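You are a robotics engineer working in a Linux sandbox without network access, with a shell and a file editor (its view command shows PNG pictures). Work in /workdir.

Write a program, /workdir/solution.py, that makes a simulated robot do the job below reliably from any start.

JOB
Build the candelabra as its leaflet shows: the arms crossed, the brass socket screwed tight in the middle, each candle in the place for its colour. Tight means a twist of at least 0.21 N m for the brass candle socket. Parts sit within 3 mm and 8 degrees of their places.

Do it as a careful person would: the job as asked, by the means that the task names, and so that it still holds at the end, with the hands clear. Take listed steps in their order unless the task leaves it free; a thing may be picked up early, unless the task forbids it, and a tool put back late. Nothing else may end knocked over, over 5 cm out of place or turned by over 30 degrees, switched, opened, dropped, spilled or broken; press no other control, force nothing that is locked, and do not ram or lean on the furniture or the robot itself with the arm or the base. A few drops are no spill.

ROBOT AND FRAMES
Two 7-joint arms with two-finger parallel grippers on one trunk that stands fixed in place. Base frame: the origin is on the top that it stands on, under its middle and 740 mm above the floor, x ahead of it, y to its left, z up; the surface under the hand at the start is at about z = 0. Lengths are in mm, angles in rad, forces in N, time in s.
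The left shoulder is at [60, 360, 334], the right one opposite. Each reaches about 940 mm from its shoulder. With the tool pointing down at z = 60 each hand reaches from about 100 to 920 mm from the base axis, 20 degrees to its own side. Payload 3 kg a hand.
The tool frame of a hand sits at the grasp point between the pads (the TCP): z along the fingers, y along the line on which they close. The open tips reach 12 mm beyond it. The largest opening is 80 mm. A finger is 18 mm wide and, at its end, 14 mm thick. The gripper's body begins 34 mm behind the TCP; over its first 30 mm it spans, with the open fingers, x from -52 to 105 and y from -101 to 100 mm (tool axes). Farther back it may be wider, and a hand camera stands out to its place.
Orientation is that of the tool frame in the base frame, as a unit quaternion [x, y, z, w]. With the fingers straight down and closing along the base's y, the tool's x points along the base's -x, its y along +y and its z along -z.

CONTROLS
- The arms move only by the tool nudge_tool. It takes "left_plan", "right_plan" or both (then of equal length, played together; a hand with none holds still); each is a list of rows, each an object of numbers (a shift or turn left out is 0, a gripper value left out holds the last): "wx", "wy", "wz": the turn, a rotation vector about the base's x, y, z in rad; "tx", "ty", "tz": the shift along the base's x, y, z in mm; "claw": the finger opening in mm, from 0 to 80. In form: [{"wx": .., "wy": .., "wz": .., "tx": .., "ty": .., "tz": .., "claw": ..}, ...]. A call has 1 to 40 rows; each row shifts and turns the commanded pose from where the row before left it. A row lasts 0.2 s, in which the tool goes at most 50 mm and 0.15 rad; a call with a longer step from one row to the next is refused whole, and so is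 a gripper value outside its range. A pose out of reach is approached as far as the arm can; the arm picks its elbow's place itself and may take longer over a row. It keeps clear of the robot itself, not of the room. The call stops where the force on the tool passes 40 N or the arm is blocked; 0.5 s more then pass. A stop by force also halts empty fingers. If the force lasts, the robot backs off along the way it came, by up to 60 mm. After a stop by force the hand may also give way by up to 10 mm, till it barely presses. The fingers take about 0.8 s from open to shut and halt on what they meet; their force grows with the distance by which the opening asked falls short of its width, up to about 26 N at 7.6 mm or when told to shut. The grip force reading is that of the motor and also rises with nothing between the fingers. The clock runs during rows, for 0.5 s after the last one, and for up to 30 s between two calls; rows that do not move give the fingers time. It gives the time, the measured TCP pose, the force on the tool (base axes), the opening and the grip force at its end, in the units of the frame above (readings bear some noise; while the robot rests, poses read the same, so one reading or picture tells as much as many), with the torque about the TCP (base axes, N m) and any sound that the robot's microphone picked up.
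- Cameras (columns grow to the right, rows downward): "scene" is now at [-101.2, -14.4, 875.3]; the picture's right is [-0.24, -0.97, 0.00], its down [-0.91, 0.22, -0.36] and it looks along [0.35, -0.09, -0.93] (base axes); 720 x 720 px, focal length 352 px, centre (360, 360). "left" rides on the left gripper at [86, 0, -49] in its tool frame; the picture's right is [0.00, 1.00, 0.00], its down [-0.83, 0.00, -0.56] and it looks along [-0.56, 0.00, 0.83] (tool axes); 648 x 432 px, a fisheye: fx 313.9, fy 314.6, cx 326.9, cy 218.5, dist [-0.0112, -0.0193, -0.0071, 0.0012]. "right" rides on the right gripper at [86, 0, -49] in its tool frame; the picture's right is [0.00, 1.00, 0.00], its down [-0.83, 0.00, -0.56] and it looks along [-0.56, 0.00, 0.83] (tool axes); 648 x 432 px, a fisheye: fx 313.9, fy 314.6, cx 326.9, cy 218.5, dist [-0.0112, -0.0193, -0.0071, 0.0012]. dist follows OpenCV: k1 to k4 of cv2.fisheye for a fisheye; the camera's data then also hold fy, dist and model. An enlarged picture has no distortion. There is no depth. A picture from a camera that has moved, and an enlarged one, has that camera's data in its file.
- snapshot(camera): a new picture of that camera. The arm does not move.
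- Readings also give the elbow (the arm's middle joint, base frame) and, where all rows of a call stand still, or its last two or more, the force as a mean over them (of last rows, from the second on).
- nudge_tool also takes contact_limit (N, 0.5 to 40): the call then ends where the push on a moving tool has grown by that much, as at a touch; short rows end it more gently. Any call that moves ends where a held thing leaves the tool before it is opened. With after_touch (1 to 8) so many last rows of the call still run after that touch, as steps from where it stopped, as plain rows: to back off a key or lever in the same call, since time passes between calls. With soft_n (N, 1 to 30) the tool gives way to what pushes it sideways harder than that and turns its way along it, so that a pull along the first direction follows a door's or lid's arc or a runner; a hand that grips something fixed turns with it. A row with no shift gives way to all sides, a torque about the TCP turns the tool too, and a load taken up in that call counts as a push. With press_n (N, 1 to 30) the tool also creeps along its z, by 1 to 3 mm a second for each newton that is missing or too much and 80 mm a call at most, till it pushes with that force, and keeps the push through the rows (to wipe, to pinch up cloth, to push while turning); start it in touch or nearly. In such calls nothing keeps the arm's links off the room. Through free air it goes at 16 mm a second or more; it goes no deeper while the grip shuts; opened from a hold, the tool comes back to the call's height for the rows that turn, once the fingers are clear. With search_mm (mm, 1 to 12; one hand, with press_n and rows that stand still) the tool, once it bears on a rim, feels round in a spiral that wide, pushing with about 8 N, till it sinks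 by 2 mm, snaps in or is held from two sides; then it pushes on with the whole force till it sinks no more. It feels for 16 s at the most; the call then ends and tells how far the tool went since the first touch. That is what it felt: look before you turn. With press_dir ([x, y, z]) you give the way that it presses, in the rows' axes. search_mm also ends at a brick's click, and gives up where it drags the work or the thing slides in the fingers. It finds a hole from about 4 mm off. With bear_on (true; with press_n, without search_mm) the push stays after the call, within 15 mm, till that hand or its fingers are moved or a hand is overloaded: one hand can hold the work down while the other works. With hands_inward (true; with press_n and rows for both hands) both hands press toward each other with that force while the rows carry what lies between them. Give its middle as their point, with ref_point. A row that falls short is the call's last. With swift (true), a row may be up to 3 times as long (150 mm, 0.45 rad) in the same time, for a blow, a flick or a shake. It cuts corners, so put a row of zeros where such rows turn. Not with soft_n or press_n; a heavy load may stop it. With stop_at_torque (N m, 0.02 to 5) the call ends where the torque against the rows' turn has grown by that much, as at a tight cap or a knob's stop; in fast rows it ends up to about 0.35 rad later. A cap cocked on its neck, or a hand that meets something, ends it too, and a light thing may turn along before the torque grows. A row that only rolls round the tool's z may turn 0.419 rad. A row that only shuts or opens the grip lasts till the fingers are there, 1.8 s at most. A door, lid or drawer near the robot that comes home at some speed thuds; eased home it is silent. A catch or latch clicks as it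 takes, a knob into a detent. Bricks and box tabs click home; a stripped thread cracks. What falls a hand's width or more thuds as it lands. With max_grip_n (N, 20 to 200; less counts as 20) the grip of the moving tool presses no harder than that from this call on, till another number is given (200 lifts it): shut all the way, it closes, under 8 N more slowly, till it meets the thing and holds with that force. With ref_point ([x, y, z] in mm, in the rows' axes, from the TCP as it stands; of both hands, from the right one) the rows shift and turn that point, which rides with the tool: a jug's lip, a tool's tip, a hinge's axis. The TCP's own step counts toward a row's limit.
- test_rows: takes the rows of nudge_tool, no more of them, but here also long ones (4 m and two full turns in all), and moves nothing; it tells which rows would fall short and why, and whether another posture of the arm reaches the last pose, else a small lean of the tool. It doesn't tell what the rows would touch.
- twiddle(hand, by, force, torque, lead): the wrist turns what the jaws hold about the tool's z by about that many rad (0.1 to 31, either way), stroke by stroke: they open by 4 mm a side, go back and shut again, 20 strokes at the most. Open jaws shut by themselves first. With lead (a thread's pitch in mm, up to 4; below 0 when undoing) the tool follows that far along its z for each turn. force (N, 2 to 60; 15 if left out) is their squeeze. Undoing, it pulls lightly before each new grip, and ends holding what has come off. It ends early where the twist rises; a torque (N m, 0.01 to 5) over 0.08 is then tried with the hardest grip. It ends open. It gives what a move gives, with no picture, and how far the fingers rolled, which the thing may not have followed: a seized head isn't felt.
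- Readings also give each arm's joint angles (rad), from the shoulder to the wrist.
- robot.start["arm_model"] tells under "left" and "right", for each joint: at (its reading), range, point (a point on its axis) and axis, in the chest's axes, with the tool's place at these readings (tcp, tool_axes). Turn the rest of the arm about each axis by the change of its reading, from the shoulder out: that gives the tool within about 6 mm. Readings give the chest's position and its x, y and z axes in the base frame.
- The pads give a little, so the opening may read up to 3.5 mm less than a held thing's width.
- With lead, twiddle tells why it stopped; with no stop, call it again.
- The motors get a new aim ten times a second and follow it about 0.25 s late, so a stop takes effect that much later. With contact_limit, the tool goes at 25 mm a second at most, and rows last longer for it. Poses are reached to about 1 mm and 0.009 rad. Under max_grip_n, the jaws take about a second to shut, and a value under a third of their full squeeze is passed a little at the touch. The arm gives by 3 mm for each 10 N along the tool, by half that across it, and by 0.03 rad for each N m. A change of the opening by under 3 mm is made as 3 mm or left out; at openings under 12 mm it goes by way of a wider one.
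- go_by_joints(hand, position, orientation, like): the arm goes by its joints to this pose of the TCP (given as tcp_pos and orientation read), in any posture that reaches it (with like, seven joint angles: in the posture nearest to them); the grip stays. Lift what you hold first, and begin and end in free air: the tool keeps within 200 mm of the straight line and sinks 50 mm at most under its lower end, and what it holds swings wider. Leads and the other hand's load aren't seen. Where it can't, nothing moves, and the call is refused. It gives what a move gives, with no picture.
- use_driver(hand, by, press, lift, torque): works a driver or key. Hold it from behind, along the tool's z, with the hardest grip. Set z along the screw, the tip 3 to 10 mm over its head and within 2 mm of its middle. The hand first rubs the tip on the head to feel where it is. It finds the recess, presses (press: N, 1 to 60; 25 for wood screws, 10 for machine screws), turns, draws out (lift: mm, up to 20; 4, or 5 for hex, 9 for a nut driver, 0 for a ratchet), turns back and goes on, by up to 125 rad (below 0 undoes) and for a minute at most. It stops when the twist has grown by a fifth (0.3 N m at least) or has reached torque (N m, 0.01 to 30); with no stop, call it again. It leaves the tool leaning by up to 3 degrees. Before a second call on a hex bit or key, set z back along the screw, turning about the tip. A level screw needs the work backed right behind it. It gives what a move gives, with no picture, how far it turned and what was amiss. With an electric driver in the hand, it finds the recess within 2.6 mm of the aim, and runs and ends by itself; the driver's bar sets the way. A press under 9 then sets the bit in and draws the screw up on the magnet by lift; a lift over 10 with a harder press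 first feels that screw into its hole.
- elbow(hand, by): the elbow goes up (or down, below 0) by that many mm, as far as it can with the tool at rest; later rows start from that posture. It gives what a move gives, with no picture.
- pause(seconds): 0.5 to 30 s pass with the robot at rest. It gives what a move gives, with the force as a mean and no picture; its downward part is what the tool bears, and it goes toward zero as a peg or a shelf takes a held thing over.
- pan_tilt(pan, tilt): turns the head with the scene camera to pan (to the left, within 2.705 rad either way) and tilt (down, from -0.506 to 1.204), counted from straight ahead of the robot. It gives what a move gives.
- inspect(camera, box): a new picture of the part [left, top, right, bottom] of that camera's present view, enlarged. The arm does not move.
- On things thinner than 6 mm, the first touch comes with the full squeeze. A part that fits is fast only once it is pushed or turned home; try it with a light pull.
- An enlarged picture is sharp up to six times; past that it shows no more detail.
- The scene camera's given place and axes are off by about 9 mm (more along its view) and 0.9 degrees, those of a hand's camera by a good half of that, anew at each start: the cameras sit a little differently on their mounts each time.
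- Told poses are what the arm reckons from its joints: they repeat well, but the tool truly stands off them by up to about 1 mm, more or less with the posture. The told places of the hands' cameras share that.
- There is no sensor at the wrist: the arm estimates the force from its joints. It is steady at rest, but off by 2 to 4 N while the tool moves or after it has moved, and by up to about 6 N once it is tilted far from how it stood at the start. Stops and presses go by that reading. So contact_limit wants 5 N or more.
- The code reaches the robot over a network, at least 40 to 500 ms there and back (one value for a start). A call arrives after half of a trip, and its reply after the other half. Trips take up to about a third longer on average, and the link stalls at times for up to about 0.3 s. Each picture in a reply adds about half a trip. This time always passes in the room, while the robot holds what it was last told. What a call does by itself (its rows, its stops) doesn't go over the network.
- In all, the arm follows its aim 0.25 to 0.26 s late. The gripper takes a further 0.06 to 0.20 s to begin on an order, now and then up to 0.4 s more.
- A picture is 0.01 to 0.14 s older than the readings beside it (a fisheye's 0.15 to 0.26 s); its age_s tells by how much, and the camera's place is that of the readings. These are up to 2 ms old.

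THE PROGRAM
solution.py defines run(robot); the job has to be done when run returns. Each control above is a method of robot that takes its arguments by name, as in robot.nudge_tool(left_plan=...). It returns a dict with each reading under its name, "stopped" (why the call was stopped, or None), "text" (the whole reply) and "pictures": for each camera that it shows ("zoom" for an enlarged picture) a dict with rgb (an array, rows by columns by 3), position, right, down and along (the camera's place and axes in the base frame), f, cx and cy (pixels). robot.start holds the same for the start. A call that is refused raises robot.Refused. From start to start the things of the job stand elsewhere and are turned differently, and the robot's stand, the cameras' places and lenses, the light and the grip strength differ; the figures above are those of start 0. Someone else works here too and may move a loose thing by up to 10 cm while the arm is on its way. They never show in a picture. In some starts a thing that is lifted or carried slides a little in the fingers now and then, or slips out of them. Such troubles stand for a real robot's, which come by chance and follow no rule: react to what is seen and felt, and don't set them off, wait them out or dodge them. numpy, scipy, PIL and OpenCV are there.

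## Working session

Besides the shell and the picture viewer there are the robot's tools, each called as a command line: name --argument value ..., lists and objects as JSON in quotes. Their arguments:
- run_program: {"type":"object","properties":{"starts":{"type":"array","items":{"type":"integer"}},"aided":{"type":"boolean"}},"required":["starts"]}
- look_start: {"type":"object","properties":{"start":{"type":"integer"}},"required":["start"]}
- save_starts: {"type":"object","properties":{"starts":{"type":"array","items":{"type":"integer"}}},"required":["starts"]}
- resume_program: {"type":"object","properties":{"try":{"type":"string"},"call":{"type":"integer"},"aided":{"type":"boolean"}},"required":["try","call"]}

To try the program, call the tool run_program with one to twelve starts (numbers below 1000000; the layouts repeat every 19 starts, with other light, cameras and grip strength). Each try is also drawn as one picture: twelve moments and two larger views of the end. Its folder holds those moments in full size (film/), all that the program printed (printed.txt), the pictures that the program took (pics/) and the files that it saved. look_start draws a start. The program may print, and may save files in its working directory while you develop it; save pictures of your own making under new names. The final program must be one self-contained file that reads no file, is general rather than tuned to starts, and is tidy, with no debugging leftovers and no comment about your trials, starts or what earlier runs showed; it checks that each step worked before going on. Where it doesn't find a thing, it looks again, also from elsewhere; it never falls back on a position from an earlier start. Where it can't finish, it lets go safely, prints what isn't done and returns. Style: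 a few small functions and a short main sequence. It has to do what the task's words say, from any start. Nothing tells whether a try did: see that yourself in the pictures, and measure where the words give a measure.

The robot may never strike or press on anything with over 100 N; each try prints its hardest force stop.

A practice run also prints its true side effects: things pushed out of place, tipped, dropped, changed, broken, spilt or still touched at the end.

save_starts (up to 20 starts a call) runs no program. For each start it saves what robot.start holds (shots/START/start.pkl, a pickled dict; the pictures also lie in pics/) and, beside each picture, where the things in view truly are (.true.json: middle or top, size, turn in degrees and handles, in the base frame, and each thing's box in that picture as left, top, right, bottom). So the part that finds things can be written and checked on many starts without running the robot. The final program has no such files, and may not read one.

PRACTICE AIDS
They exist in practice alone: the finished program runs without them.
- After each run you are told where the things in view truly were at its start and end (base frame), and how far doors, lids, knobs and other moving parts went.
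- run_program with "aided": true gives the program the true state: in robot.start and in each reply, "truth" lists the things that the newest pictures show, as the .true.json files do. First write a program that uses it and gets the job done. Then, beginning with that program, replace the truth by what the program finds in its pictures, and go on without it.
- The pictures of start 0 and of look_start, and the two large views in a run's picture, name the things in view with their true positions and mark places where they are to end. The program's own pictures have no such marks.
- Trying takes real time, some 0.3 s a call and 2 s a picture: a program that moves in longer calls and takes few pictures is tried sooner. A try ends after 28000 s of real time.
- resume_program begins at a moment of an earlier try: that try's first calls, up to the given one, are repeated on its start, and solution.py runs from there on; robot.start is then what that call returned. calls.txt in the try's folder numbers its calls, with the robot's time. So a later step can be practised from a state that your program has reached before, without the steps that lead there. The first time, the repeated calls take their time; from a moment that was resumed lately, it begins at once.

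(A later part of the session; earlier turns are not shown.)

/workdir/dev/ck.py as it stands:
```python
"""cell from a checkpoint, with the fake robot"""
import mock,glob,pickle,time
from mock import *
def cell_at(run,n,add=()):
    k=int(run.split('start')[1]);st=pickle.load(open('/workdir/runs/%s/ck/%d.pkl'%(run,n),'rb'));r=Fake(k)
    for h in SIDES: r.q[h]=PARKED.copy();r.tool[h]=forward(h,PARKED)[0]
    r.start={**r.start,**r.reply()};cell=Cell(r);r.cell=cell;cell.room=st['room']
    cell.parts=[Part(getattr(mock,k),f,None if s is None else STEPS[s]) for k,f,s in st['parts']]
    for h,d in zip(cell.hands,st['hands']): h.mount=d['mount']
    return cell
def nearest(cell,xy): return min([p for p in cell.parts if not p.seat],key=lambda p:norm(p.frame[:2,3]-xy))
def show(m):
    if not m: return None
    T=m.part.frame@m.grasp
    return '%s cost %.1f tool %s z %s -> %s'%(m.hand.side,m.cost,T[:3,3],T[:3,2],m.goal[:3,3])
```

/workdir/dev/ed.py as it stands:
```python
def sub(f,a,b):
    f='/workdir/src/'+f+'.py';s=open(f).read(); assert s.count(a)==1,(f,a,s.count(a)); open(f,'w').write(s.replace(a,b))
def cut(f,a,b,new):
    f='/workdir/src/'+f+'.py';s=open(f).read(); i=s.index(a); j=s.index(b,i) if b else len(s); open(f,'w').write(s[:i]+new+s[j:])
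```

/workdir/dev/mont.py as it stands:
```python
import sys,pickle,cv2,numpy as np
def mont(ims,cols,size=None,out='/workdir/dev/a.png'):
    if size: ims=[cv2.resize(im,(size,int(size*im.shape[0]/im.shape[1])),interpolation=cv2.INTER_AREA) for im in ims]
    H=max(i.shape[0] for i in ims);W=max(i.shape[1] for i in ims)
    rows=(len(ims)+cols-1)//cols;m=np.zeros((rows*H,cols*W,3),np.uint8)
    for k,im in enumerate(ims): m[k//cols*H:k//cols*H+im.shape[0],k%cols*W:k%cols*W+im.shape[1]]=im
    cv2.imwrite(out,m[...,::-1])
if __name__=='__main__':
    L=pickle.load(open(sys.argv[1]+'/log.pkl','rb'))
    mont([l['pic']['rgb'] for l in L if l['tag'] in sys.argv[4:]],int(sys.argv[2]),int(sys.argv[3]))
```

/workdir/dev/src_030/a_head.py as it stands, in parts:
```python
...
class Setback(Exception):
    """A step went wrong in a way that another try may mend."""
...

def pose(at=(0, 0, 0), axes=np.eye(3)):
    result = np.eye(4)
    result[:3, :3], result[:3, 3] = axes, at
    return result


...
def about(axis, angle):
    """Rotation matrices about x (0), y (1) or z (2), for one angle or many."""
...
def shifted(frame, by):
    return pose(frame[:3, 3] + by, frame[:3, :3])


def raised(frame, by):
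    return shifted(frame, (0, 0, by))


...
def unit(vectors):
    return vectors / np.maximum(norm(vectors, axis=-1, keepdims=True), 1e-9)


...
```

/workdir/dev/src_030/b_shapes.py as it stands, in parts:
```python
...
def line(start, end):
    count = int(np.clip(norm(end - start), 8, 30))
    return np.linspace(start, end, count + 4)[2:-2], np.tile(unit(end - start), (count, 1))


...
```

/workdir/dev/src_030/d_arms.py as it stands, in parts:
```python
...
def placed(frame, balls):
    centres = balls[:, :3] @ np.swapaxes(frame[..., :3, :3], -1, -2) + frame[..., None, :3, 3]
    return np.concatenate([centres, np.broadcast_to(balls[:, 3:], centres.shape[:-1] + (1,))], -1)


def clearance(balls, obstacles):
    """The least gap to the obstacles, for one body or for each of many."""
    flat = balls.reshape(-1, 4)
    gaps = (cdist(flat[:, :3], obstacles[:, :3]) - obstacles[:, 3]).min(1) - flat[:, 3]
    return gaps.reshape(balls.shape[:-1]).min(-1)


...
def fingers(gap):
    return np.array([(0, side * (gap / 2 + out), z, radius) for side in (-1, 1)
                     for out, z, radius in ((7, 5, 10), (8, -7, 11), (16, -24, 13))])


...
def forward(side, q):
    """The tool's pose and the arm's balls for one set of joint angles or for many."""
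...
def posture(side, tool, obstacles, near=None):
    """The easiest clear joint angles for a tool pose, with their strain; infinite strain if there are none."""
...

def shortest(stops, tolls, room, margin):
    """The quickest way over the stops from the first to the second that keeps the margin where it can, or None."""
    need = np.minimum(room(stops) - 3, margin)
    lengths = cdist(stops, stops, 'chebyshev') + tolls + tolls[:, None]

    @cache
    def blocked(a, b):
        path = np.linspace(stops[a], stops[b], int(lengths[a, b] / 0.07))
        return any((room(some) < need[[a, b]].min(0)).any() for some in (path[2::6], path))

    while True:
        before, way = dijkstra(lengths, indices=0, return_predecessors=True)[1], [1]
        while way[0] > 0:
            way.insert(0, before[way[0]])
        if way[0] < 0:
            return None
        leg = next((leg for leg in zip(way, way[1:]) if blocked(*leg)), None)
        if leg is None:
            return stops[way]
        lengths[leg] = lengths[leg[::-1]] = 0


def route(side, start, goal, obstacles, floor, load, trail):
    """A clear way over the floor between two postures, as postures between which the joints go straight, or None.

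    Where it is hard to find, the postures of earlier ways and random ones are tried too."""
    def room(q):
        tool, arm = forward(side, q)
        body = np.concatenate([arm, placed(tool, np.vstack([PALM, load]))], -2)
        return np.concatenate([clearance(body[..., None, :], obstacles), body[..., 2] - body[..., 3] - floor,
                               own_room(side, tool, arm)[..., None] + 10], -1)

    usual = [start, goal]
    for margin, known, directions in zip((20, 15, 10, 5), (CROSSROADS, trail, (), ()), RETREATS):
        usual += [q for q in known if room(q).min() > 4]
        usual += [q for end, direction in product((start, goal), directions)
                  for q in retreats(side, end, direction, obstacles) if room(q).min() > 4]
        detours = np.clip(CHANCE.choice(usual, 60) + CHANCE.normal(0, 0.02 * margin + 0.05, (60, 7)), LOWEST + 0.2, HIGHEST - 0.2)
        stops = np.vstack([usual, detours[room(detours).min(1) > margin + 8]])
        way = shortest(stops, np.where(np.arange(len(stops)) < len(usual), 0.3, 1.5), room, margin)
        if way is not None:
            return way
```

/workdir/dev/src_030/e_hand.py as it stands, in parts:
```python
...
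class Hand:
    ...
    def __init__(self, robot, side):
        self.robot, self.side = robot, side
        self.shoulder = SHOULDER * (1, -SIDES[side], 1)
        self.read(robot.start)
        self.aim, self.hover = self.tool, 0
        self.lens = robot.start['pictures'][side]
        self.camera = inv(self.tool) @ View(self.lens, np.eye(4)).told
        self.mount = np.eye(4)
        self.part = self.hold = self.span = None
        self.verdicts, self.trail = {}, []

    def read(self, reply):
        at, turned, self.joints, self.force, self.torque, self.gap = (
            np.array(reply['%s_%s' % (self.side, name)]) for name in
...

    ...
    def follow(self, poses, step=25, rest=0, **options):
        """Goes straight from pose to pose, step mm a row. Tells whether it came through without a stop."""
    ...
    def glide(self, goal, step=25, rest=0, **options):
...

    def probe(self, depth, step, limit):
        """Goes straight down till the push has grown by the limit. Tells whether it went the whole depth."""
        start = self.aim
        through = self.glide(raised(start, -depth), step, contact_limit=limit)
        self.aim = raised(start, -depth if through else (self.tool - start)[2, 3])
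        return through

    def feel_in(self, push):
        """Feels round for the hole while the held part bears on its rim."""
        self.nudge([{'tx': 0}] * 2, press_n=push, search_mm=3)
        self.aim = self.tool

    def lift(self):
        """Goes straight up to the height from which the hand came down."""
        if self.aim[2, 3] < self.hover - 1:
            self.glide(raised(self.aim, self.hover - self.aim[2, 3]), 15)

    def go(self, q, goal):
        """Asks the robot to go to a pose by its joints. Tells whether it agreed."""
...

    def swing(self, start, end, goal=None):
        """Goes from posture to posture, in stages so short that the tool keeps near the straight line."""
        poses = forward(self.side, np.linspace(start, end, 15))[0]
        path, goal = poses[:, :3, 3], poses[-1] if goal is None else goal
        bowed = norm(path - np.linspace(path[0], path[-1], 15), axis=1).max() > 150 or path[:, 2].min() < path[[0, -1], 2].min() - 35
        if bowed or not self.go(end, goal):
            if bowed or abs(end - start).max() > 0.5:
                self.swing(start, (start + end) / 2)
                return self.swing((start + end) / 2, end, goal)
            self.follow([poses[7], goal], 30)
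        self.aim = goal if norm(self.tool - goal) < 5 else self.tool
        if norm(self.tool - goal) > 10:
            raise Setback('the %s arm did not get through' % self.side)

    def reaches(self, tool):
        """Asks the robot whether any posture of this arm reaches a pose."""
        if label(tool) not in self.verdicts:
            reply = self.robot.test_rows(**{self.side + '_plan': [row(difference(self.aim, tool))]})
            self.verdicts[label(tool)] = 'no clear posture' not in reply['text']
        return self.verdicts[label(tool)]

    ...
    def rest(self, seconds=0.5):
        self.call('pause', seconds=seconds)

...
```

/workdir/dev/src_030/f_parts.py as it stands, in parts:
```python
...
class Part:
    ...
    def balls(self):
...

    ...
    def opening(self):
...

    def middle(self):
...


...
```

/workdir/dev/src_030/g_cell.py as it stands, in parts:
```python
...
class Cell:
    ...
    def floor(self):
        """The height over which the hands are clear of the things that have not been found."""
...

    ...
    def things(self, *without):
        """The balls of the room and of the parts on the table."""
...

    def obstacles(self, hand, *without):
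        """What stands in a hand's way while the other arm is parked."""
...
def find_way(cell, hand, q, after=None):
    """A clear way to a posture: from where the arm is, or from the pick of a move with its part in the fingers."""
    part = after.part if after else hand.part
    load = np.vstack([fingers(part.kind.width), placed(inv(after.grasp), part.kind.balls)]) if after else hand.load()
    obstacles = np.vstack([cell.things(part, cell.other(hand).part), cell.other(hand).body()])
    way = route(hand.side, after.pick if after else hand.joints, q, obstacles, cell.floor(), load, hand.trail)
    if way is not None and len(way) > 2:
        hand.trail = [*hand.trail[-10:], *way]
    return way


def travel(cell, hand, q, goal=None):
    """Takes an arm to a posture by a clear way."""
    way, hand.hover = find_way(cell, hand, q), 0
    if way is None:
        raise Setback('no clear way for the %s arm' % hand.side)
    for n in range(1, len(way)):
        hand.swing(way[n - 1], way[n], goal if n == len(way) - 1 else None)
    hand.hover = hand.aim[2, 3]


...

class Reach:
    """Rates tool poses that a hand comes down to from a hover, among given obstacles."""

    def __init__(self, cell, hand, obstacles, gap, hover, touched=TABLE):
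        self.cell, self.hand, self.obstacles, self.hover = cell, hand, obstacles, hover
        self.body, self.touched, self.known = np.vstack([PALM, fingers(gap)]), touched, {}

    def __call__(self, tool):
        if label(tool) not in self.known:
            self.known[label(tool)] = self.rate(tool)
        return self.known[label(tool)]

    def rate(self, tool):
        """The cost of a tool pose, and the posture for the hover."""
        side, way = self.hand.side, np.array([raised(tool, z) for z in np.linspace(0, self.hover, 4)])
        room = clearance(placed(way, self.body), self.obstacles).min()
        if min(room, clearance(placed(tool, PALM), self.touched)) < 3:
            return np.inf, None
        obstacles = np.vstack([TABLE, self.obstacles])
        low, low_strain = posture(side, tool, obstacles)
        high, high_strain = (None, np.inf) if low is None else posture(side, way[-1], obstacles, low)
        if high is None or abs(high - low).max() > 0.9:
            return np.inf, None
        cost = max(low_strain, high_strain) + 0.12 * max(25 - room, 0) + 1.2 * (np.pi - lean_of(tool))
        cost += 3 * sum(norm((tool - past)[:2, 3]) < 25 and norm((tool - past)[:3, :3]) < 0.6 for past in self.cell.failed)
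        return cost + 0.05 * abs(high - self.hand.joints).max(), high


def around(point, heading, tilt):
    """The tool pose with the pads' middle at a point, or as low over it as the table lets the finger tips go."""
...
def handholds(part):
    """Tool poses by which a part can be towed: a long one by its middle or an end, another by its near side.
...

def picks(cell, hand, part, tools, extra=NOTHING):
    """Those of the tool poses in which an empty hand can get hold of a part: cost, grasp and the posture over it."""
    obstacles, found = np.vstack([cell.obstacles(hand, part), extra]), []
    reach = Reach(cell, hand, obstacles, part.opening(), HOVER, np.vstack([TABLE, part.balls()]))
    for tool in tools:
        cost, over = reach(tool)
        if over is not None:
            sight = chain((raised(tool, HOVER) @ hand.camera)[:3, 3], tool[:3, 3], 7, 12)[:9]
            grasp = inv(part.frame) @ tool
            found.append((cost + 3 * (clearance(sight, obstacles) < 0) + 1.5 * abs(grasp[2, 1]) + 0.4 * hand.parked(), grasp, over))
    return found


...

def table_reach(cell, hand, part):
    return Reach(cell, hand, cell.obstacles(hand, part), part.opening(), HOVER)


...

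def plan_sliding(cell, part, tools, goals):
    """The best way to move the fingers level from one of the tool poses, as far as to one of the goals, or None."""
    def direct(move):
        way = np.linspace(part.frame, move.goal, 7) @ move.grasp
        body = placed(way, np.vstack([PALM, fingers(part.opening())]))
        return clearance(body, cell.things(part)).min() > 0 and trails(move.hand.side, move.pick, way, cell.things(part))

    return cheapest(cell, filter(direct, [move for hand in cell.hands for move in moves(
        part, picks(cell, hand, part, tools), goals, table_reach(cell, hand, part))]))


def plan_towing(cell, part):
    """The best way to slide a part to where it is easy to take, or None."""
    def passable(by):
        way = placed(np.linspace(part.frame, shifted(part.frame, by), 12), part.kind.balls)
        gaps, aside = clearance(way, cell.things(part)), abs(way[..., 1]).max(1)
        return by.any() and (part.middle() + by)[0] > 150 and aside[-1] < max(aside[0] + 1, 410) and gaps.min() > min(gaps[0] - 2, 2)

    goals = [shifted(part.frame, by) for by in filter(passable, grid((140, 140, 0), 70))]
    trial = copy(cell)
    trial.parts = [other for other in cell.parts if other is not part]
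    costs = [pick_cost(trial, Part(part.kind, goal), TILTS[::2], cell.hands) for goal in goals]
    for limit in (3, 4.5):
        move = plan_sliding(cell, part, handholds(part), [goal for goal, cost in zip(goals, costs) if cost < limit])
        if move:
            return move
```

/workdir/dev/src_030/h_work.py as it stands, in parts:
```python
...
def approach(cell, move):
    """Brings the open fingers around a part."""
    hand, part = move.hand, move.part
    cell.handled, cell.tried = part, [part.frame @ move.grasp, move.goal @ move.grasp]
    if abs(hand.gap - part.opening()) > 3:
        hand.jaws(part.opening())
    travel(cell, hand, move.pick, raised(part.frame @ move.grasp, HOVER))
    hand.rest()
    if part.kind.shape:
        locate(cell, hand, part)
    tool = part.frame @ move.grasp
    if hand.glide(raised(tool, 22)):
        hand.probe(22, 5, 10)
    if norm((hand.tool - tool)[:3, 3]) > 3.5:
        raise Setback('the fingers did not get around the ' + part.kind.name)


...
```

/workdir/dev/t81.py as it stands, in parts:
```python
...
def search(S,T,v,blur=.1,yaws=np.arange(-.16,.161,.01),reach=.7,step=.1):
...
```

```bash
cd /workdir/runs; python - <<'E'
import glob,re,collections
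tot=0;C=collections.Counter()
for f in sorted(glob.glob('0[12]*_start*/log.txt')+glob.glob('030_start*/log.txt')):
    L=open(f).read().split('\n');n=0
    for i,l in enumerate(L):
        if 'slipped out' in l and 'PRINT' in l:
            j=i-1
            while '->' not in L[j] or 'claw' in L[j] or 'TAKE' in L[j]: j-=1
            k=j
            while k>0 and 'claw=0.0' not in L[k]: k-=1
            t0=float(L[k].split('|')[0].split()[1]);t1=float(L[j].split('|')[0].split()[1])
            m=re.search(r'-> \[([^\]]*)\]',L[j]);z=float(m.group(1).split(',')[2])
            kind=re.search('the (.*) slipped',l).group(1)
            what=L[j].split('|')[1].split()[0]
            calls=int(L[j].split()[0])-int(L[k].split()[0])
            C[(calls,what)]+=1;tot+=1
            if f>'024': print(f[:12],kind,what,'calls',calls,'dt %.0f'%(t1-t0),'z %.0f'%z,end=' | ')
print();print(tot,sorted(C.items()))
E
```

```text
024_start120 drip pan go_by calls 2 dt 4 z 184 | 024_start124 short arm go_by calls 3 dt 4 z 221 | 026_start0/l drip pan nudge calls 1 dt 1 z 59 | 026_start0/l drip pan go_by calls 2 dt 2 z 59 | 026_start2/l short arm nudge calls 1 dt 2 z 76 | 026_start3/l brass socket nudge calls 1 dt 1 z 74 | 026_start4/l drip pan go_by calls 2 dt 3 z 91 | 026_start6/l brass socket go_by calls 2 dt 3 z 136 | 026_start6/l brass socket go_by calls 2 dt 5 z 68 | 027_start0/l drip pan go_by calls 2 dt 3 z 110 | 027_start1/l brass collar go_by calls 2 dt 4 z 197 | 027_start154 brass socket nudge calls 1 dt 1 z 74 | 027_start154 drip pan nudge calls 1 dt 1 z 59 | 027_start155 drip pan nudge calls 1 dt 1 z 61 | 027_start155 drip pan nudge calls 1 dt 2 z 60 | 027_start158 long arm go_by calls 3 dt 4 z 112 | 027_start158 drip pan go_by calls 2 dt 4 z 126 | 027_start158 silver socket nudge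 calls 1 dt 2 z 74 | 027_start159 brass socket nudge calls 1 dt 1 z 62 | 027_start159 short arm nudge calls 1 dt 1 z 59 | 027_start159 short arm nudge calls 1 dt 1 z 59 | 027_start159 silver socket go_by calls 2 dt 2 z 74 | 028_start162 drip pan go_by calls 2 dt 4 z 226 | 028_start162 drip pan go_by calls 3 dt 4 z 57 | 028_start163 drip pan go_by calls 3 dt 4 z 79 | 028_start163 orange candle go_by calls 2 dt 3 z 141 | 028_start168 red candle nudge calls 1 dt 2 z 118 | 028_start170 drip pan nudge calls 1 dt 1 z 58 | 028_start170 short arm go_by calls 8 dt 12 z 280 | 028_start170 drip pan nudge calls 1 dt 1 z 59 | 029_start203 drip pan go_by calls 2 dt 2 z 60 | 029_start203 drip pan go_by calls 2 dt 3 z 169 | 029_start204 red candle nudge calls 1 dt 2 z 119 | 029_start204 red candle go_by calls 2 dt 3 z 223 | 029_start204 red candle nudge calls 1 dt 2 z 114 | 029_start205 orange candle go_by calls 2 dt 3 z 170 | 029_start208 silver socket go_by calls 2 dt 3 z 104 | 029_start210 long arm go_by calls 4 dt 4 z 92 | 030_start21/ brass collar go_by calls 2 dt 3 z 60 | 030_start21/ drip pan nudge calls 1 dt 2 z 62 | 030_start22/ drip pan go_by calls 2 dt 4 z 128 | 030_start23/ stray part go_by calls 3 dt 7 z 210 | 030_start24/ drip pan nudge calls 1 dt 2 z 61 | 030_start25/ brass socket nudge calls 1 dt 2 z 62 | 030_start25/ brass socket go_by calls 3 dt 4 z 73 | 030_start25/ drip pan nudge calls 1 dt 1 z 58 | 030_start25/ drip pan go_by calls 2 dt 2 z 59 | 030_start25/ drip pan go_by calls 4 dt 3 z 82 | 030_start27/ brass socket nudge calls 1 dt 2 z 60 | 030_start27/ brass socket nudge calls 1 dt 2 z 62 | 030_start27/ round bead go_by calls 3 dt 7 z 206 | 030_start27/ drip pan go_by calls 2 dt 4 z 166 | 030_start27/ drip pan go_by calls 2 dt 3 z 123 | 030_start28/ short arm nudge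 calls 1 dt 1 z 58 | 030_start28/ drip pan go_by calls 4 dt 3 z 119 | 030_start28/ cream candle nudge calls 1 dt 2 z 120 | 030_start30/ drip pan nudge calls 1 dt 1 z 59 | 030_start30/ silver socket nudge calls 1 dt 1 z 61 | 030_start30/ cream candle nudge calls 1 dt 2 z 119 | 
89 [((1, 'nudge'), 45), ((2, 'go_by'), 29), ((3, 'go_by'), 7), ((4, 'go_by'), 3), ((4, 'nudge'), 1), ((5, 'go_by'), 1), ((6, 'nudge'), 1), ((8, 'go_by'), 1), ((9, 'nudge'), 1)]
```

```bash
cd /workdir/dev; cat > t101.py <<'E'
from ck import *
for run,n,xy in(('030_start22',1081,(298,1)),('030_start25',1485,(279,-184)),('030_start29',610,(408,200))):
    cell=cell_at(run,n);p=nearest(cell,xy);print(run)
    obs=cell.things(p);res=[]
    for h in HEADINGS:
      for tilt in TILTS+(-1.0,):
        for off in (.23,.4):
          T=around(p.middle() - about(2, h)[:, 0] * off * p.kind.width * np.sign(tilt), h, tilt)
          if clearance(placed(T,PALM),np.vstack([TABLE,p.balls()]))<3: continue
          for slant in (0,1):
            way=np.array([shifted(T,-d*T[:3,2] if slant else (0,0,d)) for d in np.linspace(0,50,4)])
            a,b=clearance(placed(way,PALM),obs).min(),clearance(placed(way,fingers(p.opening())),obs).min()
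            if min(a,b)>-6: res.append((min(a,b),round(h,2),tilt,off,slant,round(a),round(b),[round(posture(s,T,np.vstack([TABLE,obs]))[1],1) for s in SIDES]))
    for r in sorted(res,reverse=True)[:12]: print('   %.1f'%r[0],*[float(x) for x in r[1:-1]],np.array(r[-1]))
E
OMP_NUM_THREADS=1 python t101.py
```

```text
030_start22
   0.6 0.0 -0.7 0.4 1.0 1.0 7.0 [0.3 0.3]
   -1.4 0.0 -0.7 0.23 1.0 -1.0 2.0 [0.3 0.3]
   -3.0 0.26 -0.7 0.4 1.0 -1.0 -3.0 [0.2 0.4]
   -3.0 0.0 -0.9 0.23 1.0 -3.0 2.0 [0.3 0.3]
   -3.1 0.26 -0.9 0.4 1.0 -2.0 -3.0 [0.2 0.4]
   -3.2 6.02 -0.9 0.23 1.0 -3.0 12.0 [0.4 0.2]
   -3.4 0.0 -0.9 0.4 1.0 -3.0 6.0 [0.3 0.3]
   -3.4 5.76 -0.9 0.23 1.0 -3.0 18.0 [0.5 0.1]
   -3.4 6.02 -0.7 0.4 1.0 -3.0 12.0 [0.4 0.2]
   -4.3 6.02 -0.9 0.4 1.0 -4.0 16.0 [0.4 0.2]
   -4.4 0.26 -0.5 0.4 1.0 -4.0 -3.0 [0.2 0.4]
   -4.6 0.0 -0.5 0.4 1.0 -5.0 5.0 [0.3 0.3]
030_start25
   6.9 5.24 -0.7 0.23 1.0 7.0 14.0 [1.1 0. ]
   5.2 5.5 -0.9 0.4 1.0 5.0 13.0 [0.4 inf]
   5.1 5.24 -0.7 0.4 1.0 5.0 16.0 [1. 0.]
   4.7 5.5 -0.5 0.4 1.0 5.0 14.0 [0.9 0.1]
   4.0 4.97 -0.7 0.4 1.0 4.0 11.0 [1.4 0. ]
   4.0 5.24 -0.9 0.4 1.0 4.0 23.0 [0.6 inf]
   3.8 5.5 -0.9 0.23 1.0 4.0 9.0 [0.5 inf]
   3.6 5.24 -0.9 0.23 1.0 4.0 18.0 [0.6 inf]
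   3.6 5.76 -0.9 0.4 1.0 6.0 4.0 [0.4 inf]
   3.4 4.97 -0.9 0.23 1.0 3.0 18.0 [1.1 inf]
   3.1 4.71 -0.9 0.23 1.0 3.0 14.0 [1.4 inf]
   3.0 5.5 -0.7 0.23 1.0 3.0 9.0 [0.6 0.1]
030_start29
   6.4 3.14 -0.25 0.4 1.0 36.0 6.0 [0.3 0.9]
   6.4 3.14 -0.25 0.4 0.0 36.0 6.0 [0.3 0.9]
   6.4 0.0 0.25 0.4 1.0 36.0 6.0 [0.2 1.2]
   6.4 0.0 0.25 0.4 0.0 36.0 6.0 [0.2 1.2]
   5.9 3.14 -0.5 0.4 1.0 42.0 6.0 [0.5 1. ]
   5.9 3.14 -0.5 0.4 0.0 42.0 6.0 [0.5 1. ]
   5.9 0.0 0.5 0.4 1.0 42.0 6.0 [0.6 1.7]
   5.9 0.0 0.5 0.4 0.0 42.0 6.0 [0.6 1.7]
   5.6 3.14 -0.7 0.4 1.0 46.0 6.0 [0.6 1.2]
   5.6 3.14 -0.7 0.4 0.0 46.0 6.0 [0.6 1.2]
   5.3 3.14 -0.9 0.4 1.0 49.0 5.0 [inf 1.5]
   5.3 3.14 -0.9 0.4 0.0 49.0 5.0 [inf 1.5]
```

```bash
cd /workdir/dev; python - <<'E'
from ed import *
sub('a_head','''def pose(at=(0, 0, 0), axes=np.eye(3)):''','''UP = np.array([0, 0, 1])


def pose(at=(0, 0, 0), axes=np.eye(3)):''')
sub('e_hand','''        self.aim, self.hover = self.tool, 0
''','''        self.aim, self.hover, self.back = self.tool, 0, UP     # the height and the way that it has come down from
''')
sub('e_hand','''        self.verdicts, self.trail = {}, []
''','''        self.verdicts, self.trail, self.dead_ends = {}, [], []
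''')
cut('e_hand','    def probe(','    def feel_in(','''    def probe(self, depth, step, limit):
        """Goes on down till the push has grown by the limit, or by the whole depth."""
        start = self.aim
        if not self.glide(shifted(start, -depth * self.back), step, contact_limit=limit):
            self.aim = shifted(start, (self.tool - start)[:3, 3] @ self.back * self.back)

''')
cut('e_hand','    def lift(','    def go(','''    def lift(self):
        """Goes back up the way that the hand came down."""
        if self.aim[2, 3] < self.hover - 1:
            self.glide(shifted(self.aim, (self.hover - self.aim[2, 3]) * self.back / self.back[2]), 15)

''')
sub('g_cell','''    way, hand.hover = find_way(cell, hand, q), 0
    if way is None:
        raise Setback('no clear way for the %s arm' % hand.side)
    for n in range(1, len(way)):
        hand.swing(way[n - 1], way[n], goal if n == len(way) - 1 else None)
''','''    way, hand.hover, hand.back = find_way(cell, hand, q), 0, UP
    if way is None:
        raise Setback('no clear way for the %s arm' % hand.side)
    for n in range(1, len(way)):
        if not hand.swing(way[n - 1], way[n], goal if n == len(way) - 1 else None):
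            hand.dead_ends.append(way[n - 1:n + 1])
            raise Setback('the %s arm did not get through' % hand.side)
''')
cut('e_hand','    def swing(','    def reaches(','''    def swing(self, start, end, goal=None):
        """Goes from posture to posture, in stages so short that the tool keeps near the straight line. Tells whether it arrived."""
        poses = forward(self.side, np.linspace(start, end, 15))[0]
        path, goal = poses[:, :3, 3], poses[-1] if goal is None else goal
        bowed = norm(path - np.linspace(path[0], path[-1], 15), axis=1).max() > 150 or path[:, 2].min() < path[[0, -1], 2].min() - 35
        if bowed or not self.go(end, goal):
            if bowed or abs(end - start).max() > 0.5:
                return self.swing(start, (start + end) / 2) and self.swing((start + end) / 2, end, goal)
            self.follow([poses[7], goal], 30)
        self.aim = goal if norm(self.tool - goal) < 5 else self.tool
        return norm(self.tool - goal) < 10

''')
sub('g_cell','cell.floor(), load, hand.trail)','cell.floor(), load, hand.trail, hand.dead_ends)')
sub('d_arms','def shortest(stops, tolls, room, margin):','def shortest(stops, tolls, room, margin, dead_ends):')
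sub('d_arms','''+ tolls + tolls[:, None]
''','''+ tolls + tolls[:, None]
    for leg in dead_ends:
        lengths[np.ix_(*cdist(leg, stops, 'chebyshev') < 0.08)] = 0
''')
sub('d_arms','floor, load, trail):','floor, load, trail, dead_ends):')
sub('d_arms','room, margin)\n        if way','room, margin, dead_ends)\n        if way')
cut('g_cell','class Reach:','    def __call__','''class Reach:
    """Rates tool poses that a hand comes down to from a hover, among given obstacles.

    It comes straight down, or into a tight spot along its fingers and with no room to spare."""

    def __init__(self, cell, hand, obstacles, gap, hover, touched=TABLE, tight=False):
        self.cell, self.hand, self.obstacles, self.hover, self.tight = cell, hand, obstacles, hover, tight
        self.body, self.touched, self.known = np.vstack([PALM, fingers(gap)]), touched, {}

''')
sub('g_cell','''        side, way = self.hand.side, np.array([raised(tool, z) for z in np.linspace(0, self.hover, 4)])
        room = clearance(placed(way, self.body), self.obstacles).min()
        if min(room, clearance''','''        side, back = self.hand.side, -tool[:3, 2] if self.tight else UP
        way = np.linspace(tool, shifted(tool, self.hover * back), 4)
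        room = clearance(placed(way, self.body), self.obstacles).min()
        if min(room + 5 * self.tight, clearance''')
sub('g_cell','def picks(cell, hand, part, tools, extra=NOTHING):','def picks(cell, hand, part, tools, extra=NOTHING, tight=False):')
sub('g_cell','np.vstack([TABLE, part.balls()]))','np.vstack([TABLE, part.balls()]), tight)')
sub('g_cell','''def table_reach(cell, hand, part):
    return Reach(cell, hand, cell.obstacles(hand, part), part.opening(), HOVER)''','''def table_reach(cell, hand, part, tight=False):
    return Reach(cell, hand, cell.obstacles(hand, part), part.opening(), HOVER, TABLE, tight)''')
sub('g_cell','def plan_sliding(cell, part, tools, goals):','def plan_sliding(cell, part, tools, goals, tight=False):')
sub('g_cell','.min() > 0 and trails','.min() > -5 * tight and trails')
sub('g_cell','''part, picks(cell, hand, part, tools), goals, table_reach(cell, hand, part))]))''','''part, picks(cell, hand, part, tools, NOTHING, tight), goals, table_reach(cell, hand, part, tight))]))''')
sub('g_cell','''    for limit in (3, 4.5):
        move = plan_sliding(cell, part, handholds(part), [goal for goal, cost in zip(goals, costs) if cost < limit])''','''    for tight, limit in product((False, True), (3, 4.5)):
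        move = plan_sliding(cell, part, handholds(part), [goal for goal, cost in zip(goals, costs) if cost < limit], tight)''')
sub('h_work','''    travel(cell, hand, move.pick, raised(part.frame @ move.grasp, HOVER))
    hand.rest()
''','''    travel(cell, hand, move.pick)
    hand.back = unit((forward(hand.side, move.pick)[0] - part.frame @ move.grasp)[:3, 3])
    hand.rest()
''')
sub('h_work','hand.glide(raised(tool, 22))','hand.glide(shifted(tool, 22 * hand.back))')
E
grep -n "probe(" ../src/*.py; cat >> t100.py <<'E'
    m=plan_towing(cell,p)
    if m: print('   back',(forward(m.hand.side,m.pick)[0]-p.frame@m.grasp)[:3]);mock.tow(cell,p);print(cell.hands[0].robot.hits)
E
OMP_NUM_THREADS=1 python t100.py;  ./w 030_start29 557 790 150 | grep -v "fit\|go_by\| claw" | head -70
```

```text
../src/e_hand.py:55:    def probe(self, depth, step, limit):
../src/h_work.py:56:        hand.probe(22, 5, 10)
../src/h_work.py:82:            hand.probe(45, 5, 8)
../src/h_work.py:139:    hand.probe(seat.entry - seat.drop - seat.thread + 6.5, 2.5, 9 if seat.arm else 14)
../src/h_work.py:272:    hand.probe(13, 2.5, 8)
030_start22 silver socket [298.34   2.    13.75] [-0.96  0.27  0.  ] foot [219.19  60.78] 2.27 [('foot', array([219.,  61.]), np.float64(2.27)), ('drip pan', array([285., -15.]), np.float64(2.29)), ('silver socket', array([285., -15.]), np.float64(2.29)), ('drip pan', array([270., 106.]), np.float64(-2.42))]
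  picks [0, 0]
   left cost 6.6 tool [287.32   7.33  16.78] z [-0.64  0.   -0.76] -> [438.34  72.    13.75] 1.6s
   back [[-0.    0.    0.   32.21]
 [-0.   -0.    0.    0.  ]
 [-0.    0.    0.   38.24]]
  drag silver socket [298.   2.] -> [438.  72.] 6.6
[(6, 'nudge', -1, array([287.,   7.,  17.]), ['silver socket'], 30), (7, 'nudge', -1, array([287.,   7.,  17.]), ['silver socket'], 30)]
030_start25 silver socket [ 279.36 -184.7    13.75] [0.42 0.91 0.  ] foot [277.2  -83.67] 1.36 [('foot', array([277., -84.]), np.float64(1.36)), ('silver socket', array([ 260., -182.]), np.float64(1.4)), ('drip pan', array([ 260., -182.]), np.float64(1.4)), ('drip pan', array([ 343., -100.]), np.float64(2.9))]
  picks [0, 0]
   right cost 7.4 tool [ 293.94 -172.7    16.31] z [-0.55  0.55 -0.62] -> [ 279.36 -324.7    13.75] 1.3s
   back [[  0.     0.    -0.    27.69]
 [  0.    -0.     0.   -27.69]
 [  0.    -0.     0.    31.08]]
  drag silver socket [ 279. -185.] -> [ 279. -325.] 7.4
[]
030_start29 brass collar [408.21 200.32   0.  ] [0. 0. 1.] foot [ 267.58 -138.75] -0.26 [('rack', array([451., 115.]), np.float64(1.66))]
  picks [0, 0]
   right cost 4.1 tool [408.21 200.32  13.8 ] z [ 0.  0. -1.] -> [338.21 200.32   0.  ] 7.3s
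   back [[ 0.  0.  0.  0.]
 [ 0.  0.  0.  0.]
 [-0.  0.  0. 50.]]
  drag brass collar [408. 200.] -> [338. 200.] 4.1
[]
557 SET_ASIDE brass collar [408.21 200.32 0.]
561 TAKE left cream candle cost 1.5 at [441.97 206.73] -> [450. 400. 0.]
565 l by=[2.18 -1.51 -27.79] -> [443.9 205.5 97.5] F [-0.1 0.9 0.4] gap 39.7 0.1 
566 l cl=10 by=[0. 0. -22.] -> [444.0 205.6 75.5] F [0.6 1.0 -0.2] gap 39.7 0.1 
568 l by=[0. 0. 45.] -> [443.9 205.1 119.9] F [0.5 1.4 -1.0] gap 19.7 45.1 
570 l by=[0. 0. -38.] -> [450.2 399.6 81.9] F [0.0 0.5 0.3] gap 19.7 44.5 
571 l cl=8 by=[0. 0. -13.] -> [450.3 399.7 70.6] F [0.6 1.2 0.7] gap 19.7 45.1 STOPPED row 6: contact 
573 l by=[0. 0. 49.4] -> [449.6 399.9 119.8] F [-0.3 1.5 -1.5] gap 32.7 0.0 
573 SET_ASIDE brass collar [408.21 200.32 0.]
578 TAKE right orange candle cost 1.4 at [446.86 160.62] -> [190. 40. 0.]
584 r by=[0.08 0.31 -27.71] -> [446.9 161.6 97.9] F [-0.5 -1.0 1.9] gap 40.0 0.1 
585 r cl=10 by=[0. 0. -22.] -> [446.9 160.8 74.6] F [-1.2 0.4 3.3] gap 40.0 0.0 
587 r by=[0. 0. 45.] -> [446.8 161.0 119.9] F [2.2 0.3 0.0] gap 19.7 45.1 
589 r by=[0. 0. -38.] -> [189.5 40.3 82.2] F [1.0 -0.1 1.1] gap 19.7 45.1 
590 r cl=8 by=[0. 0. -13.] -> [190.0 40.3 70.8] F [-0.7 -0.5 3.0] gap 19.7 44.6 STOPPED row 6: contact 
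592 r by=[0. 0. 49.2] -> [189.8 39.8 120.0] F [0.8 0.8 1.7] gap 32.7 0.0 
592 SET_ASIDE brass collar [408.21 200.32 0.]
596 TAKE right red candle cost 0.5 at [451.22 114.81] -> [570. 60. 0.]
602 r by=[-1.03 0.44 -27.65] -> [450.2 114.8 96.8] F [0.4 0.8 2.3] gap 36.7 0.0 
603 r cl=10 by=[0. 0. -22.] -> [450.7 115.3 74.6] F [2.0 0.8 2.4] gap 36.7 0.0 
605 r by=[0. 0. 45.] -> [450.2 115.0 119.6] F [1.6 0.8 1.8] gap 19.7 45.0 
607 r by=[0. 0. -38.] -> [570.5 59.8 82.4] F [-1.1 1.6 1.3] gap 19.7 45.5 
608 r cl=8 by=[0. 0. -13.] -> [570.5 60.1 70.7] F [0.3 -1.8 7.1] gap 19.7 44.9 
610 r by=[0. 0. 51.] -> [570.0 60.2 119.7] F [0.9 -0.3 1.7] gap 32.7 0.0 
610 SET_ASIDE brass collar [408.21 200.32 0.]
610 SET_ASIDE brass collar [408.21 200.32 0.]
610 PRINT Setback: no way to bring the brass collar to its place
610 RECOVER 
610 CHECKPOINT 610 recover
619 FILL 4 brass collar
644 SET_ASIDE brass collar [407.86 197.72 0.]
644 SET_ASIDE brass collar [407.86 197.72 0.]
644 PRINT Setback: no way to bring the brass collar to its place
644 RECOVER 
644 CHECKPOINT 644 recover
653 FILL 4 brass collar
657 SET_ASIDE brass collar [408.64 197.64 0.]
657 SET_ASIDE brass collar [408.64 197.64 0.]
657 PRINT Setback: no way to bring the brass collar to its place
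657 RECOVER 
657 CHECKPOINT 657 recover
666 FILL 4 brass collar
772 LUMP [(160 455 69 74) (78 77 -740 48)]
772 CHECKPOINT 772 lump
772 SET_ASIDE stray part [455.05 69.42 33.] yaw 2.966
776 TAKE right stray part cost 0.2 at [455.05 69.42] -> [350. 120. 0.]
780 r by=[0. 0. -28.] -> [454.9 69.6 99.9] F [1.4 1.4 3.2] gap 60.8 0.1 
781 r cl=10 by=[0. 0. -22.] -> [455.2 69.5 77.9] F [-0.6 1.9 4.5] gap 60.8 0.0 
783 r by=[0. 0. 45.] -> [454.9 69.5 122.7] F [0.0 -0.7 1.7] gap 19.4 45.1 
785 r by=[0. 0. -38.] -> [351.5 123.9 72.6] F [-3.2 -2.8 32.5] gap 19.4 44.7 
786 r cl=8 by=[0. 0. -13.] -> [352.2 125.1 72.8] F [-0.6 1.0 6.1] gap 19.7 45.3 STOPPED row 3: the force on the tool passed its limit at 43 N (the rea
788 r by=[0. 0. 22.04] -> [352.1 125.1 94.3] F [0.9 0.9 0.9] gap 56.4 0.0 stops so far: 1 the hardest at 43 N
788 PRINT Setback: could not find: orange candle
788 RECOVER 
788 CHECKPOINT 788 recover
```

```bash
cd /workdir/dev; awk '$1+0>=666 && $1+0<=772' /workdir/runs/030_start29/log.txt | grep "blob\|candles_in" | sed 's/  */ /g' | cut -c1-150 | head -70
```

```text
 670 892.4| blob [173.14 3.11] 0.0 ('cream candle', '[191.18 38.21 0. ] yaw -0.000 lean 0.000', '0.70')
 671 892.4| blob [459.55 410.41] 0.0 ('cream candle', '[447.76 400.16 0. ] yaw 0.000 lean 0.000', '0.62')
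 672 892.4| blob [555.02 303.45] 0.0 ('brass socket', '[548.29 301.65 0. ] yaw -0.000 lean 0.000', '0.62')
 673 892.4| blob [590.07 45.59] 0.0 ('red candle', '[570.91 60.49 0. ] yaw -0.000 lean 0.000', '0.67')
 680 905.5| blob [ 7.19 10.67] 0.0 None
 681 905.5| blob [-8.63 -6.51] 0.0 None
 688 918.6| blob [ 226.37 -465.82] 0.0 ('drip pan', '[ 225.81 -468.17 0. ] yaw -0.000 lean 0.000', '0.78')
 689 918.6| blob [ 263.07 -422.81] 0.0 ('silver socket', '[ 265.32 -412.61 0. ] yaw -0.000 lean 0.000', '0.61')
 690 918.6| blob [ 382.92 -575.16] 0.0 ('drip pan', '[ 384.73 -579.44 0. ] yaw -0.000 lean 0.000', '0.73')
 691 918.6| blob [147.25 -44.36] 0.0 ('drip pan', '[145.28 -39.87 0. ] yaw -0.000 lean 0.000', '0.78')
 692 918.6| blob [ 389.12 -378.12] 0.0 ('drip pan', '[ 390.49 -378.81 0. ] yaw 0.000 lean 0.000', '0.76')
 693 918.6| blob [ 449.68 -505.63] 0.0 ('silver socket', '[ 440.89 -490.27 0. ] yaw -0.000 lean 0.000', '0.65')
 694 918.6| blob [ 388.18 -279.52] 0.0 ('drip pan', '[ 389.9 -278.58 0. ] yaw 0.000 lean 0.000', '0.78')
 701 933.4| blob [ 4.23 -10.07] 0.0 None
 702 933.4| blob [-9.77 5.02] 0.0 None
 703 933.4| blob [471.32 -75.23] 0.0 ('silver socket', '[451.79 -82.78 0. ] yaw -0.000 lean 0.000', '0.70')
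 709 945.7| blob [ 61.28 443.49] 0.7 None
 710 945.7| blob [ 67.56 276.12] 0.7 None
 714 950.7| blob [ 58.49 450.37] 0.7 None
 715 950.7| blob [251.15 487.12] 0.7 None
 716 950.7| blob [423.37 487.61] 0.7 None
 720 958.4| blob [451.05 117.44] 0.7 ('rack', '[451.43 114.07 0. ] yaw 1.662 lean 0.000', '0.81')
 721 958.4| blob [ 59.54 269.76] 0.7 None
 722 958.4| fit candles_in ORANGE pic 722 [460. 22.03 4.67] yaw 1.662 lean 0.000 moved [ 0.22 -0.42 -0.33] seen 0.47
 722 958.4| fit candles_in ORANGE pic 722 [455.36 68.28 5.15] yaw 1.662 lean 0.000 moved [-0.24 0.01 0.15] seen 0.53
 722 958.4| fit candles_in ORANGE pic 722 [449.95 114.83 5. ] yaw 1.662 lean 0.000 moved [-1.48 0.76 0. ] seen 0.05
 722 958.4| fit candles_in ORANGE pic 722 [445.93 160.31 5. ] yaw 1.662 lean 0.000 moved [-1.32 0.43 0. ] seen 0.05
 722 958.4| fit candles_in ORANGE pic 722 [440.54 206.14 4.9 ] yaw 1.662 lean 0.000 moved [-2.54 0.45 -0.1 ] seen 0.08
 729 970.2| blob [ 60.03 -268.68] 0.7 None
 730 970.2| blob [403.91 194.85] 0.7 ('brass collar', '[404.81 199.02 0. ] yaw 0.001 lean 0.000', '0.66')
 731 970.2| blob [484.03 106.9 ] 0.7 None
 732 970.2| blob [561.16 -75.91] 0.7 ('silver socket', '[548.8 -78.66 0. ] yaw -0.000 lean 0.000', '0.64')
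 733 970.2| fit candles_in ORANGE pic 733 [456.47 23.71 4.62] yaw 1.662 lean 0.000 moved [-3.31 1.26 -0.38] seen 0.42
 733 970.2| fit candles_in ORANGE pic 733 [452.36 69.51 5.08] yaw 1.662 lean 0.000 moved [-3.24 1.24 0.08] seen 0.49
 733 970.2| fit candles_in ORANGE pic 733 [448.19 115.66 4.78] yaw 1.662 lean 0.000 moved [-3.23 1.58 -0.22] seen 0.06
 733 970.2| fit candles_in ORANGE pic 733 [442.68 158.13 4.36] yaw 1.662 lean 0.000 moved [-4.58 -1.75 -0.64] seen 0.07
 733 970.2| fit candles_in ORANGE pic 733 [440.04 206.38 5.11] yaw 1.662 lean 0.000 moved [-3.04 0.68 0.11] seen 0.03
 737 977.8| blob [ 58.32 -272.9 ] 0.7 None
 738 977.8| blob [ 62.43 -443.05] 0.7 None
 743 982.5| blob [ -1.04 -38.86] 0.7 None
 744 982.5| blob [ 51.47 -270.13] 0.7 None
 751 992.5| blob [ 61.15 266.11] 0.7 None
 752 992.5| fit candles_in ORANGE pic 752 [457.87 22.48 4.98] yaw 1.662 lean 0.000 moved [-1.91 0.03 -0.02] seen 0.41
 752 992.5| fit candles_in ORANGE pic 752 [453.3 68.37 5.12] yaw 1.662 lean 0.000 moved [-2.3 0.11 0.12] seen 0.42
 752 992.5| fit candles_in ORANGE pic 752 [449.65 114.19 5.1 ] yaw 1.662 lean 0.000 moved [-1.78 0.11 0.1 ] seen 0.08
 752 992.5| fit candles_in ORANGE pic 752 [445.71 160.24 5.07] yaw 1.662 lean 0.000 moved [-1.55 0.36 0.07] seen 0.08
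 752 992.5| fit candles_in ORANGE pic 752 [441.5 206.39 5.12] yaw 1.662 lean 0.000 moved [-1.58 0.7 0.12] seen 0.09
 756 996.8| blob [ 61.31 271.68] 0.7 None
 757 996.8| blob [ 63.48 442.74] 0.7 None
 758 996.8| fit candles_in ORANGE pic 758 [459.78 22.45 5. ] yaw 1.662 lean 0.000 moved [0. 0. 0.] seen 0.00
 758 996.8| fit candles_in ORANGE pic 758 [455.6 68.26 5. ] yaw 1.662 lean 0.000 moved [0. 0. 0.] seen 0.00
 758 996.8| fit candles_in ORANGE pic 758 [451.43 114.07 5. ] yaw 1.662 lean 0.000 moved [0. 0. 0.] seen 0.00
 758 996.8| fit candles_in ORANGE pic 758 [446.81 161. 5.01] yaw 1.662 lean 0.000 moved [-0.44 1.11 0.01] seen 0.11
 758 996.8| fit candles_in ORANGE pic 758 [445.2 204.26 5.13] yaw 1.662 lean 0.000 moved [ 2.12 -1.43 0.13] seen 0.11
 763 1001.8| blob [-28.23 31.39] 0.7 None
 764 1001.8| blob [ 49.7 269.05] 0.7 None
 770 1010.6| blob [ 60.1 -446.02] 0.7 None
 771 1010.6| blob [ 503.59 -380.81] 0.7 None
 772 1010.6| blob [ 66.79 -276.9 ] 0.7 None
```

```bash
cd /workdir/dev; ls ../runs/030_start29/pics | grep -E "^(66[6-9]|67[0-3])_.*png" | head; python -c "
from mont import mont
import cv2,glob
ims=[cv2.imread(f)[...,::-1] for f in sorted(glob.glob('/workdir/runs/030_start29/pics/*.png'),key=lambda f:int(f.split('/')[-1].split('_')[0])) if 668<=int(f.split('/')[-1].split('_')[0])<=673]
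print(len(ims));mont(ims,3,430)
"
```

```text
666_zoom.png
670_zoom.png
671_zoom.png
2
```

View /workdir/dev/a.png

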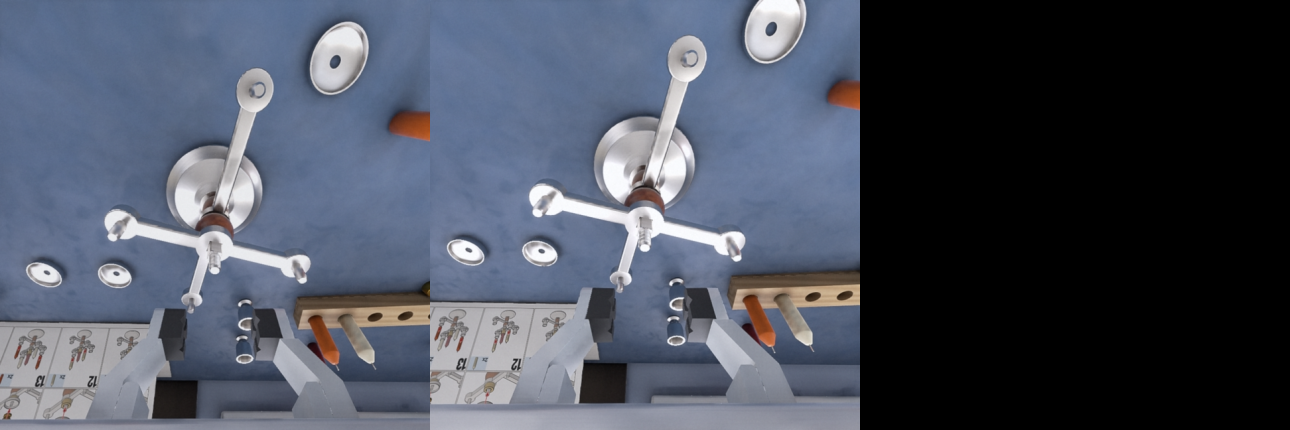

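```bash
cd /workdir/dev; python -c "
from mont import mont
import cv2,glob
F=[f for f in sorted(glob.glob('/workdir/runs/030_start29/pics/*.png'),key=lambda f:int(f.split('/')[-1].split('_')[0])) if 672<=int(f.split('/')[-1].split('_')[0])<=682]
print([f.split('/')[-1] for f in F]);mont([cv2.imread(f)[...,::-1] for f in F[:3]],3,430)
"
```

```text
['676_right.png', '680_right.png']
```

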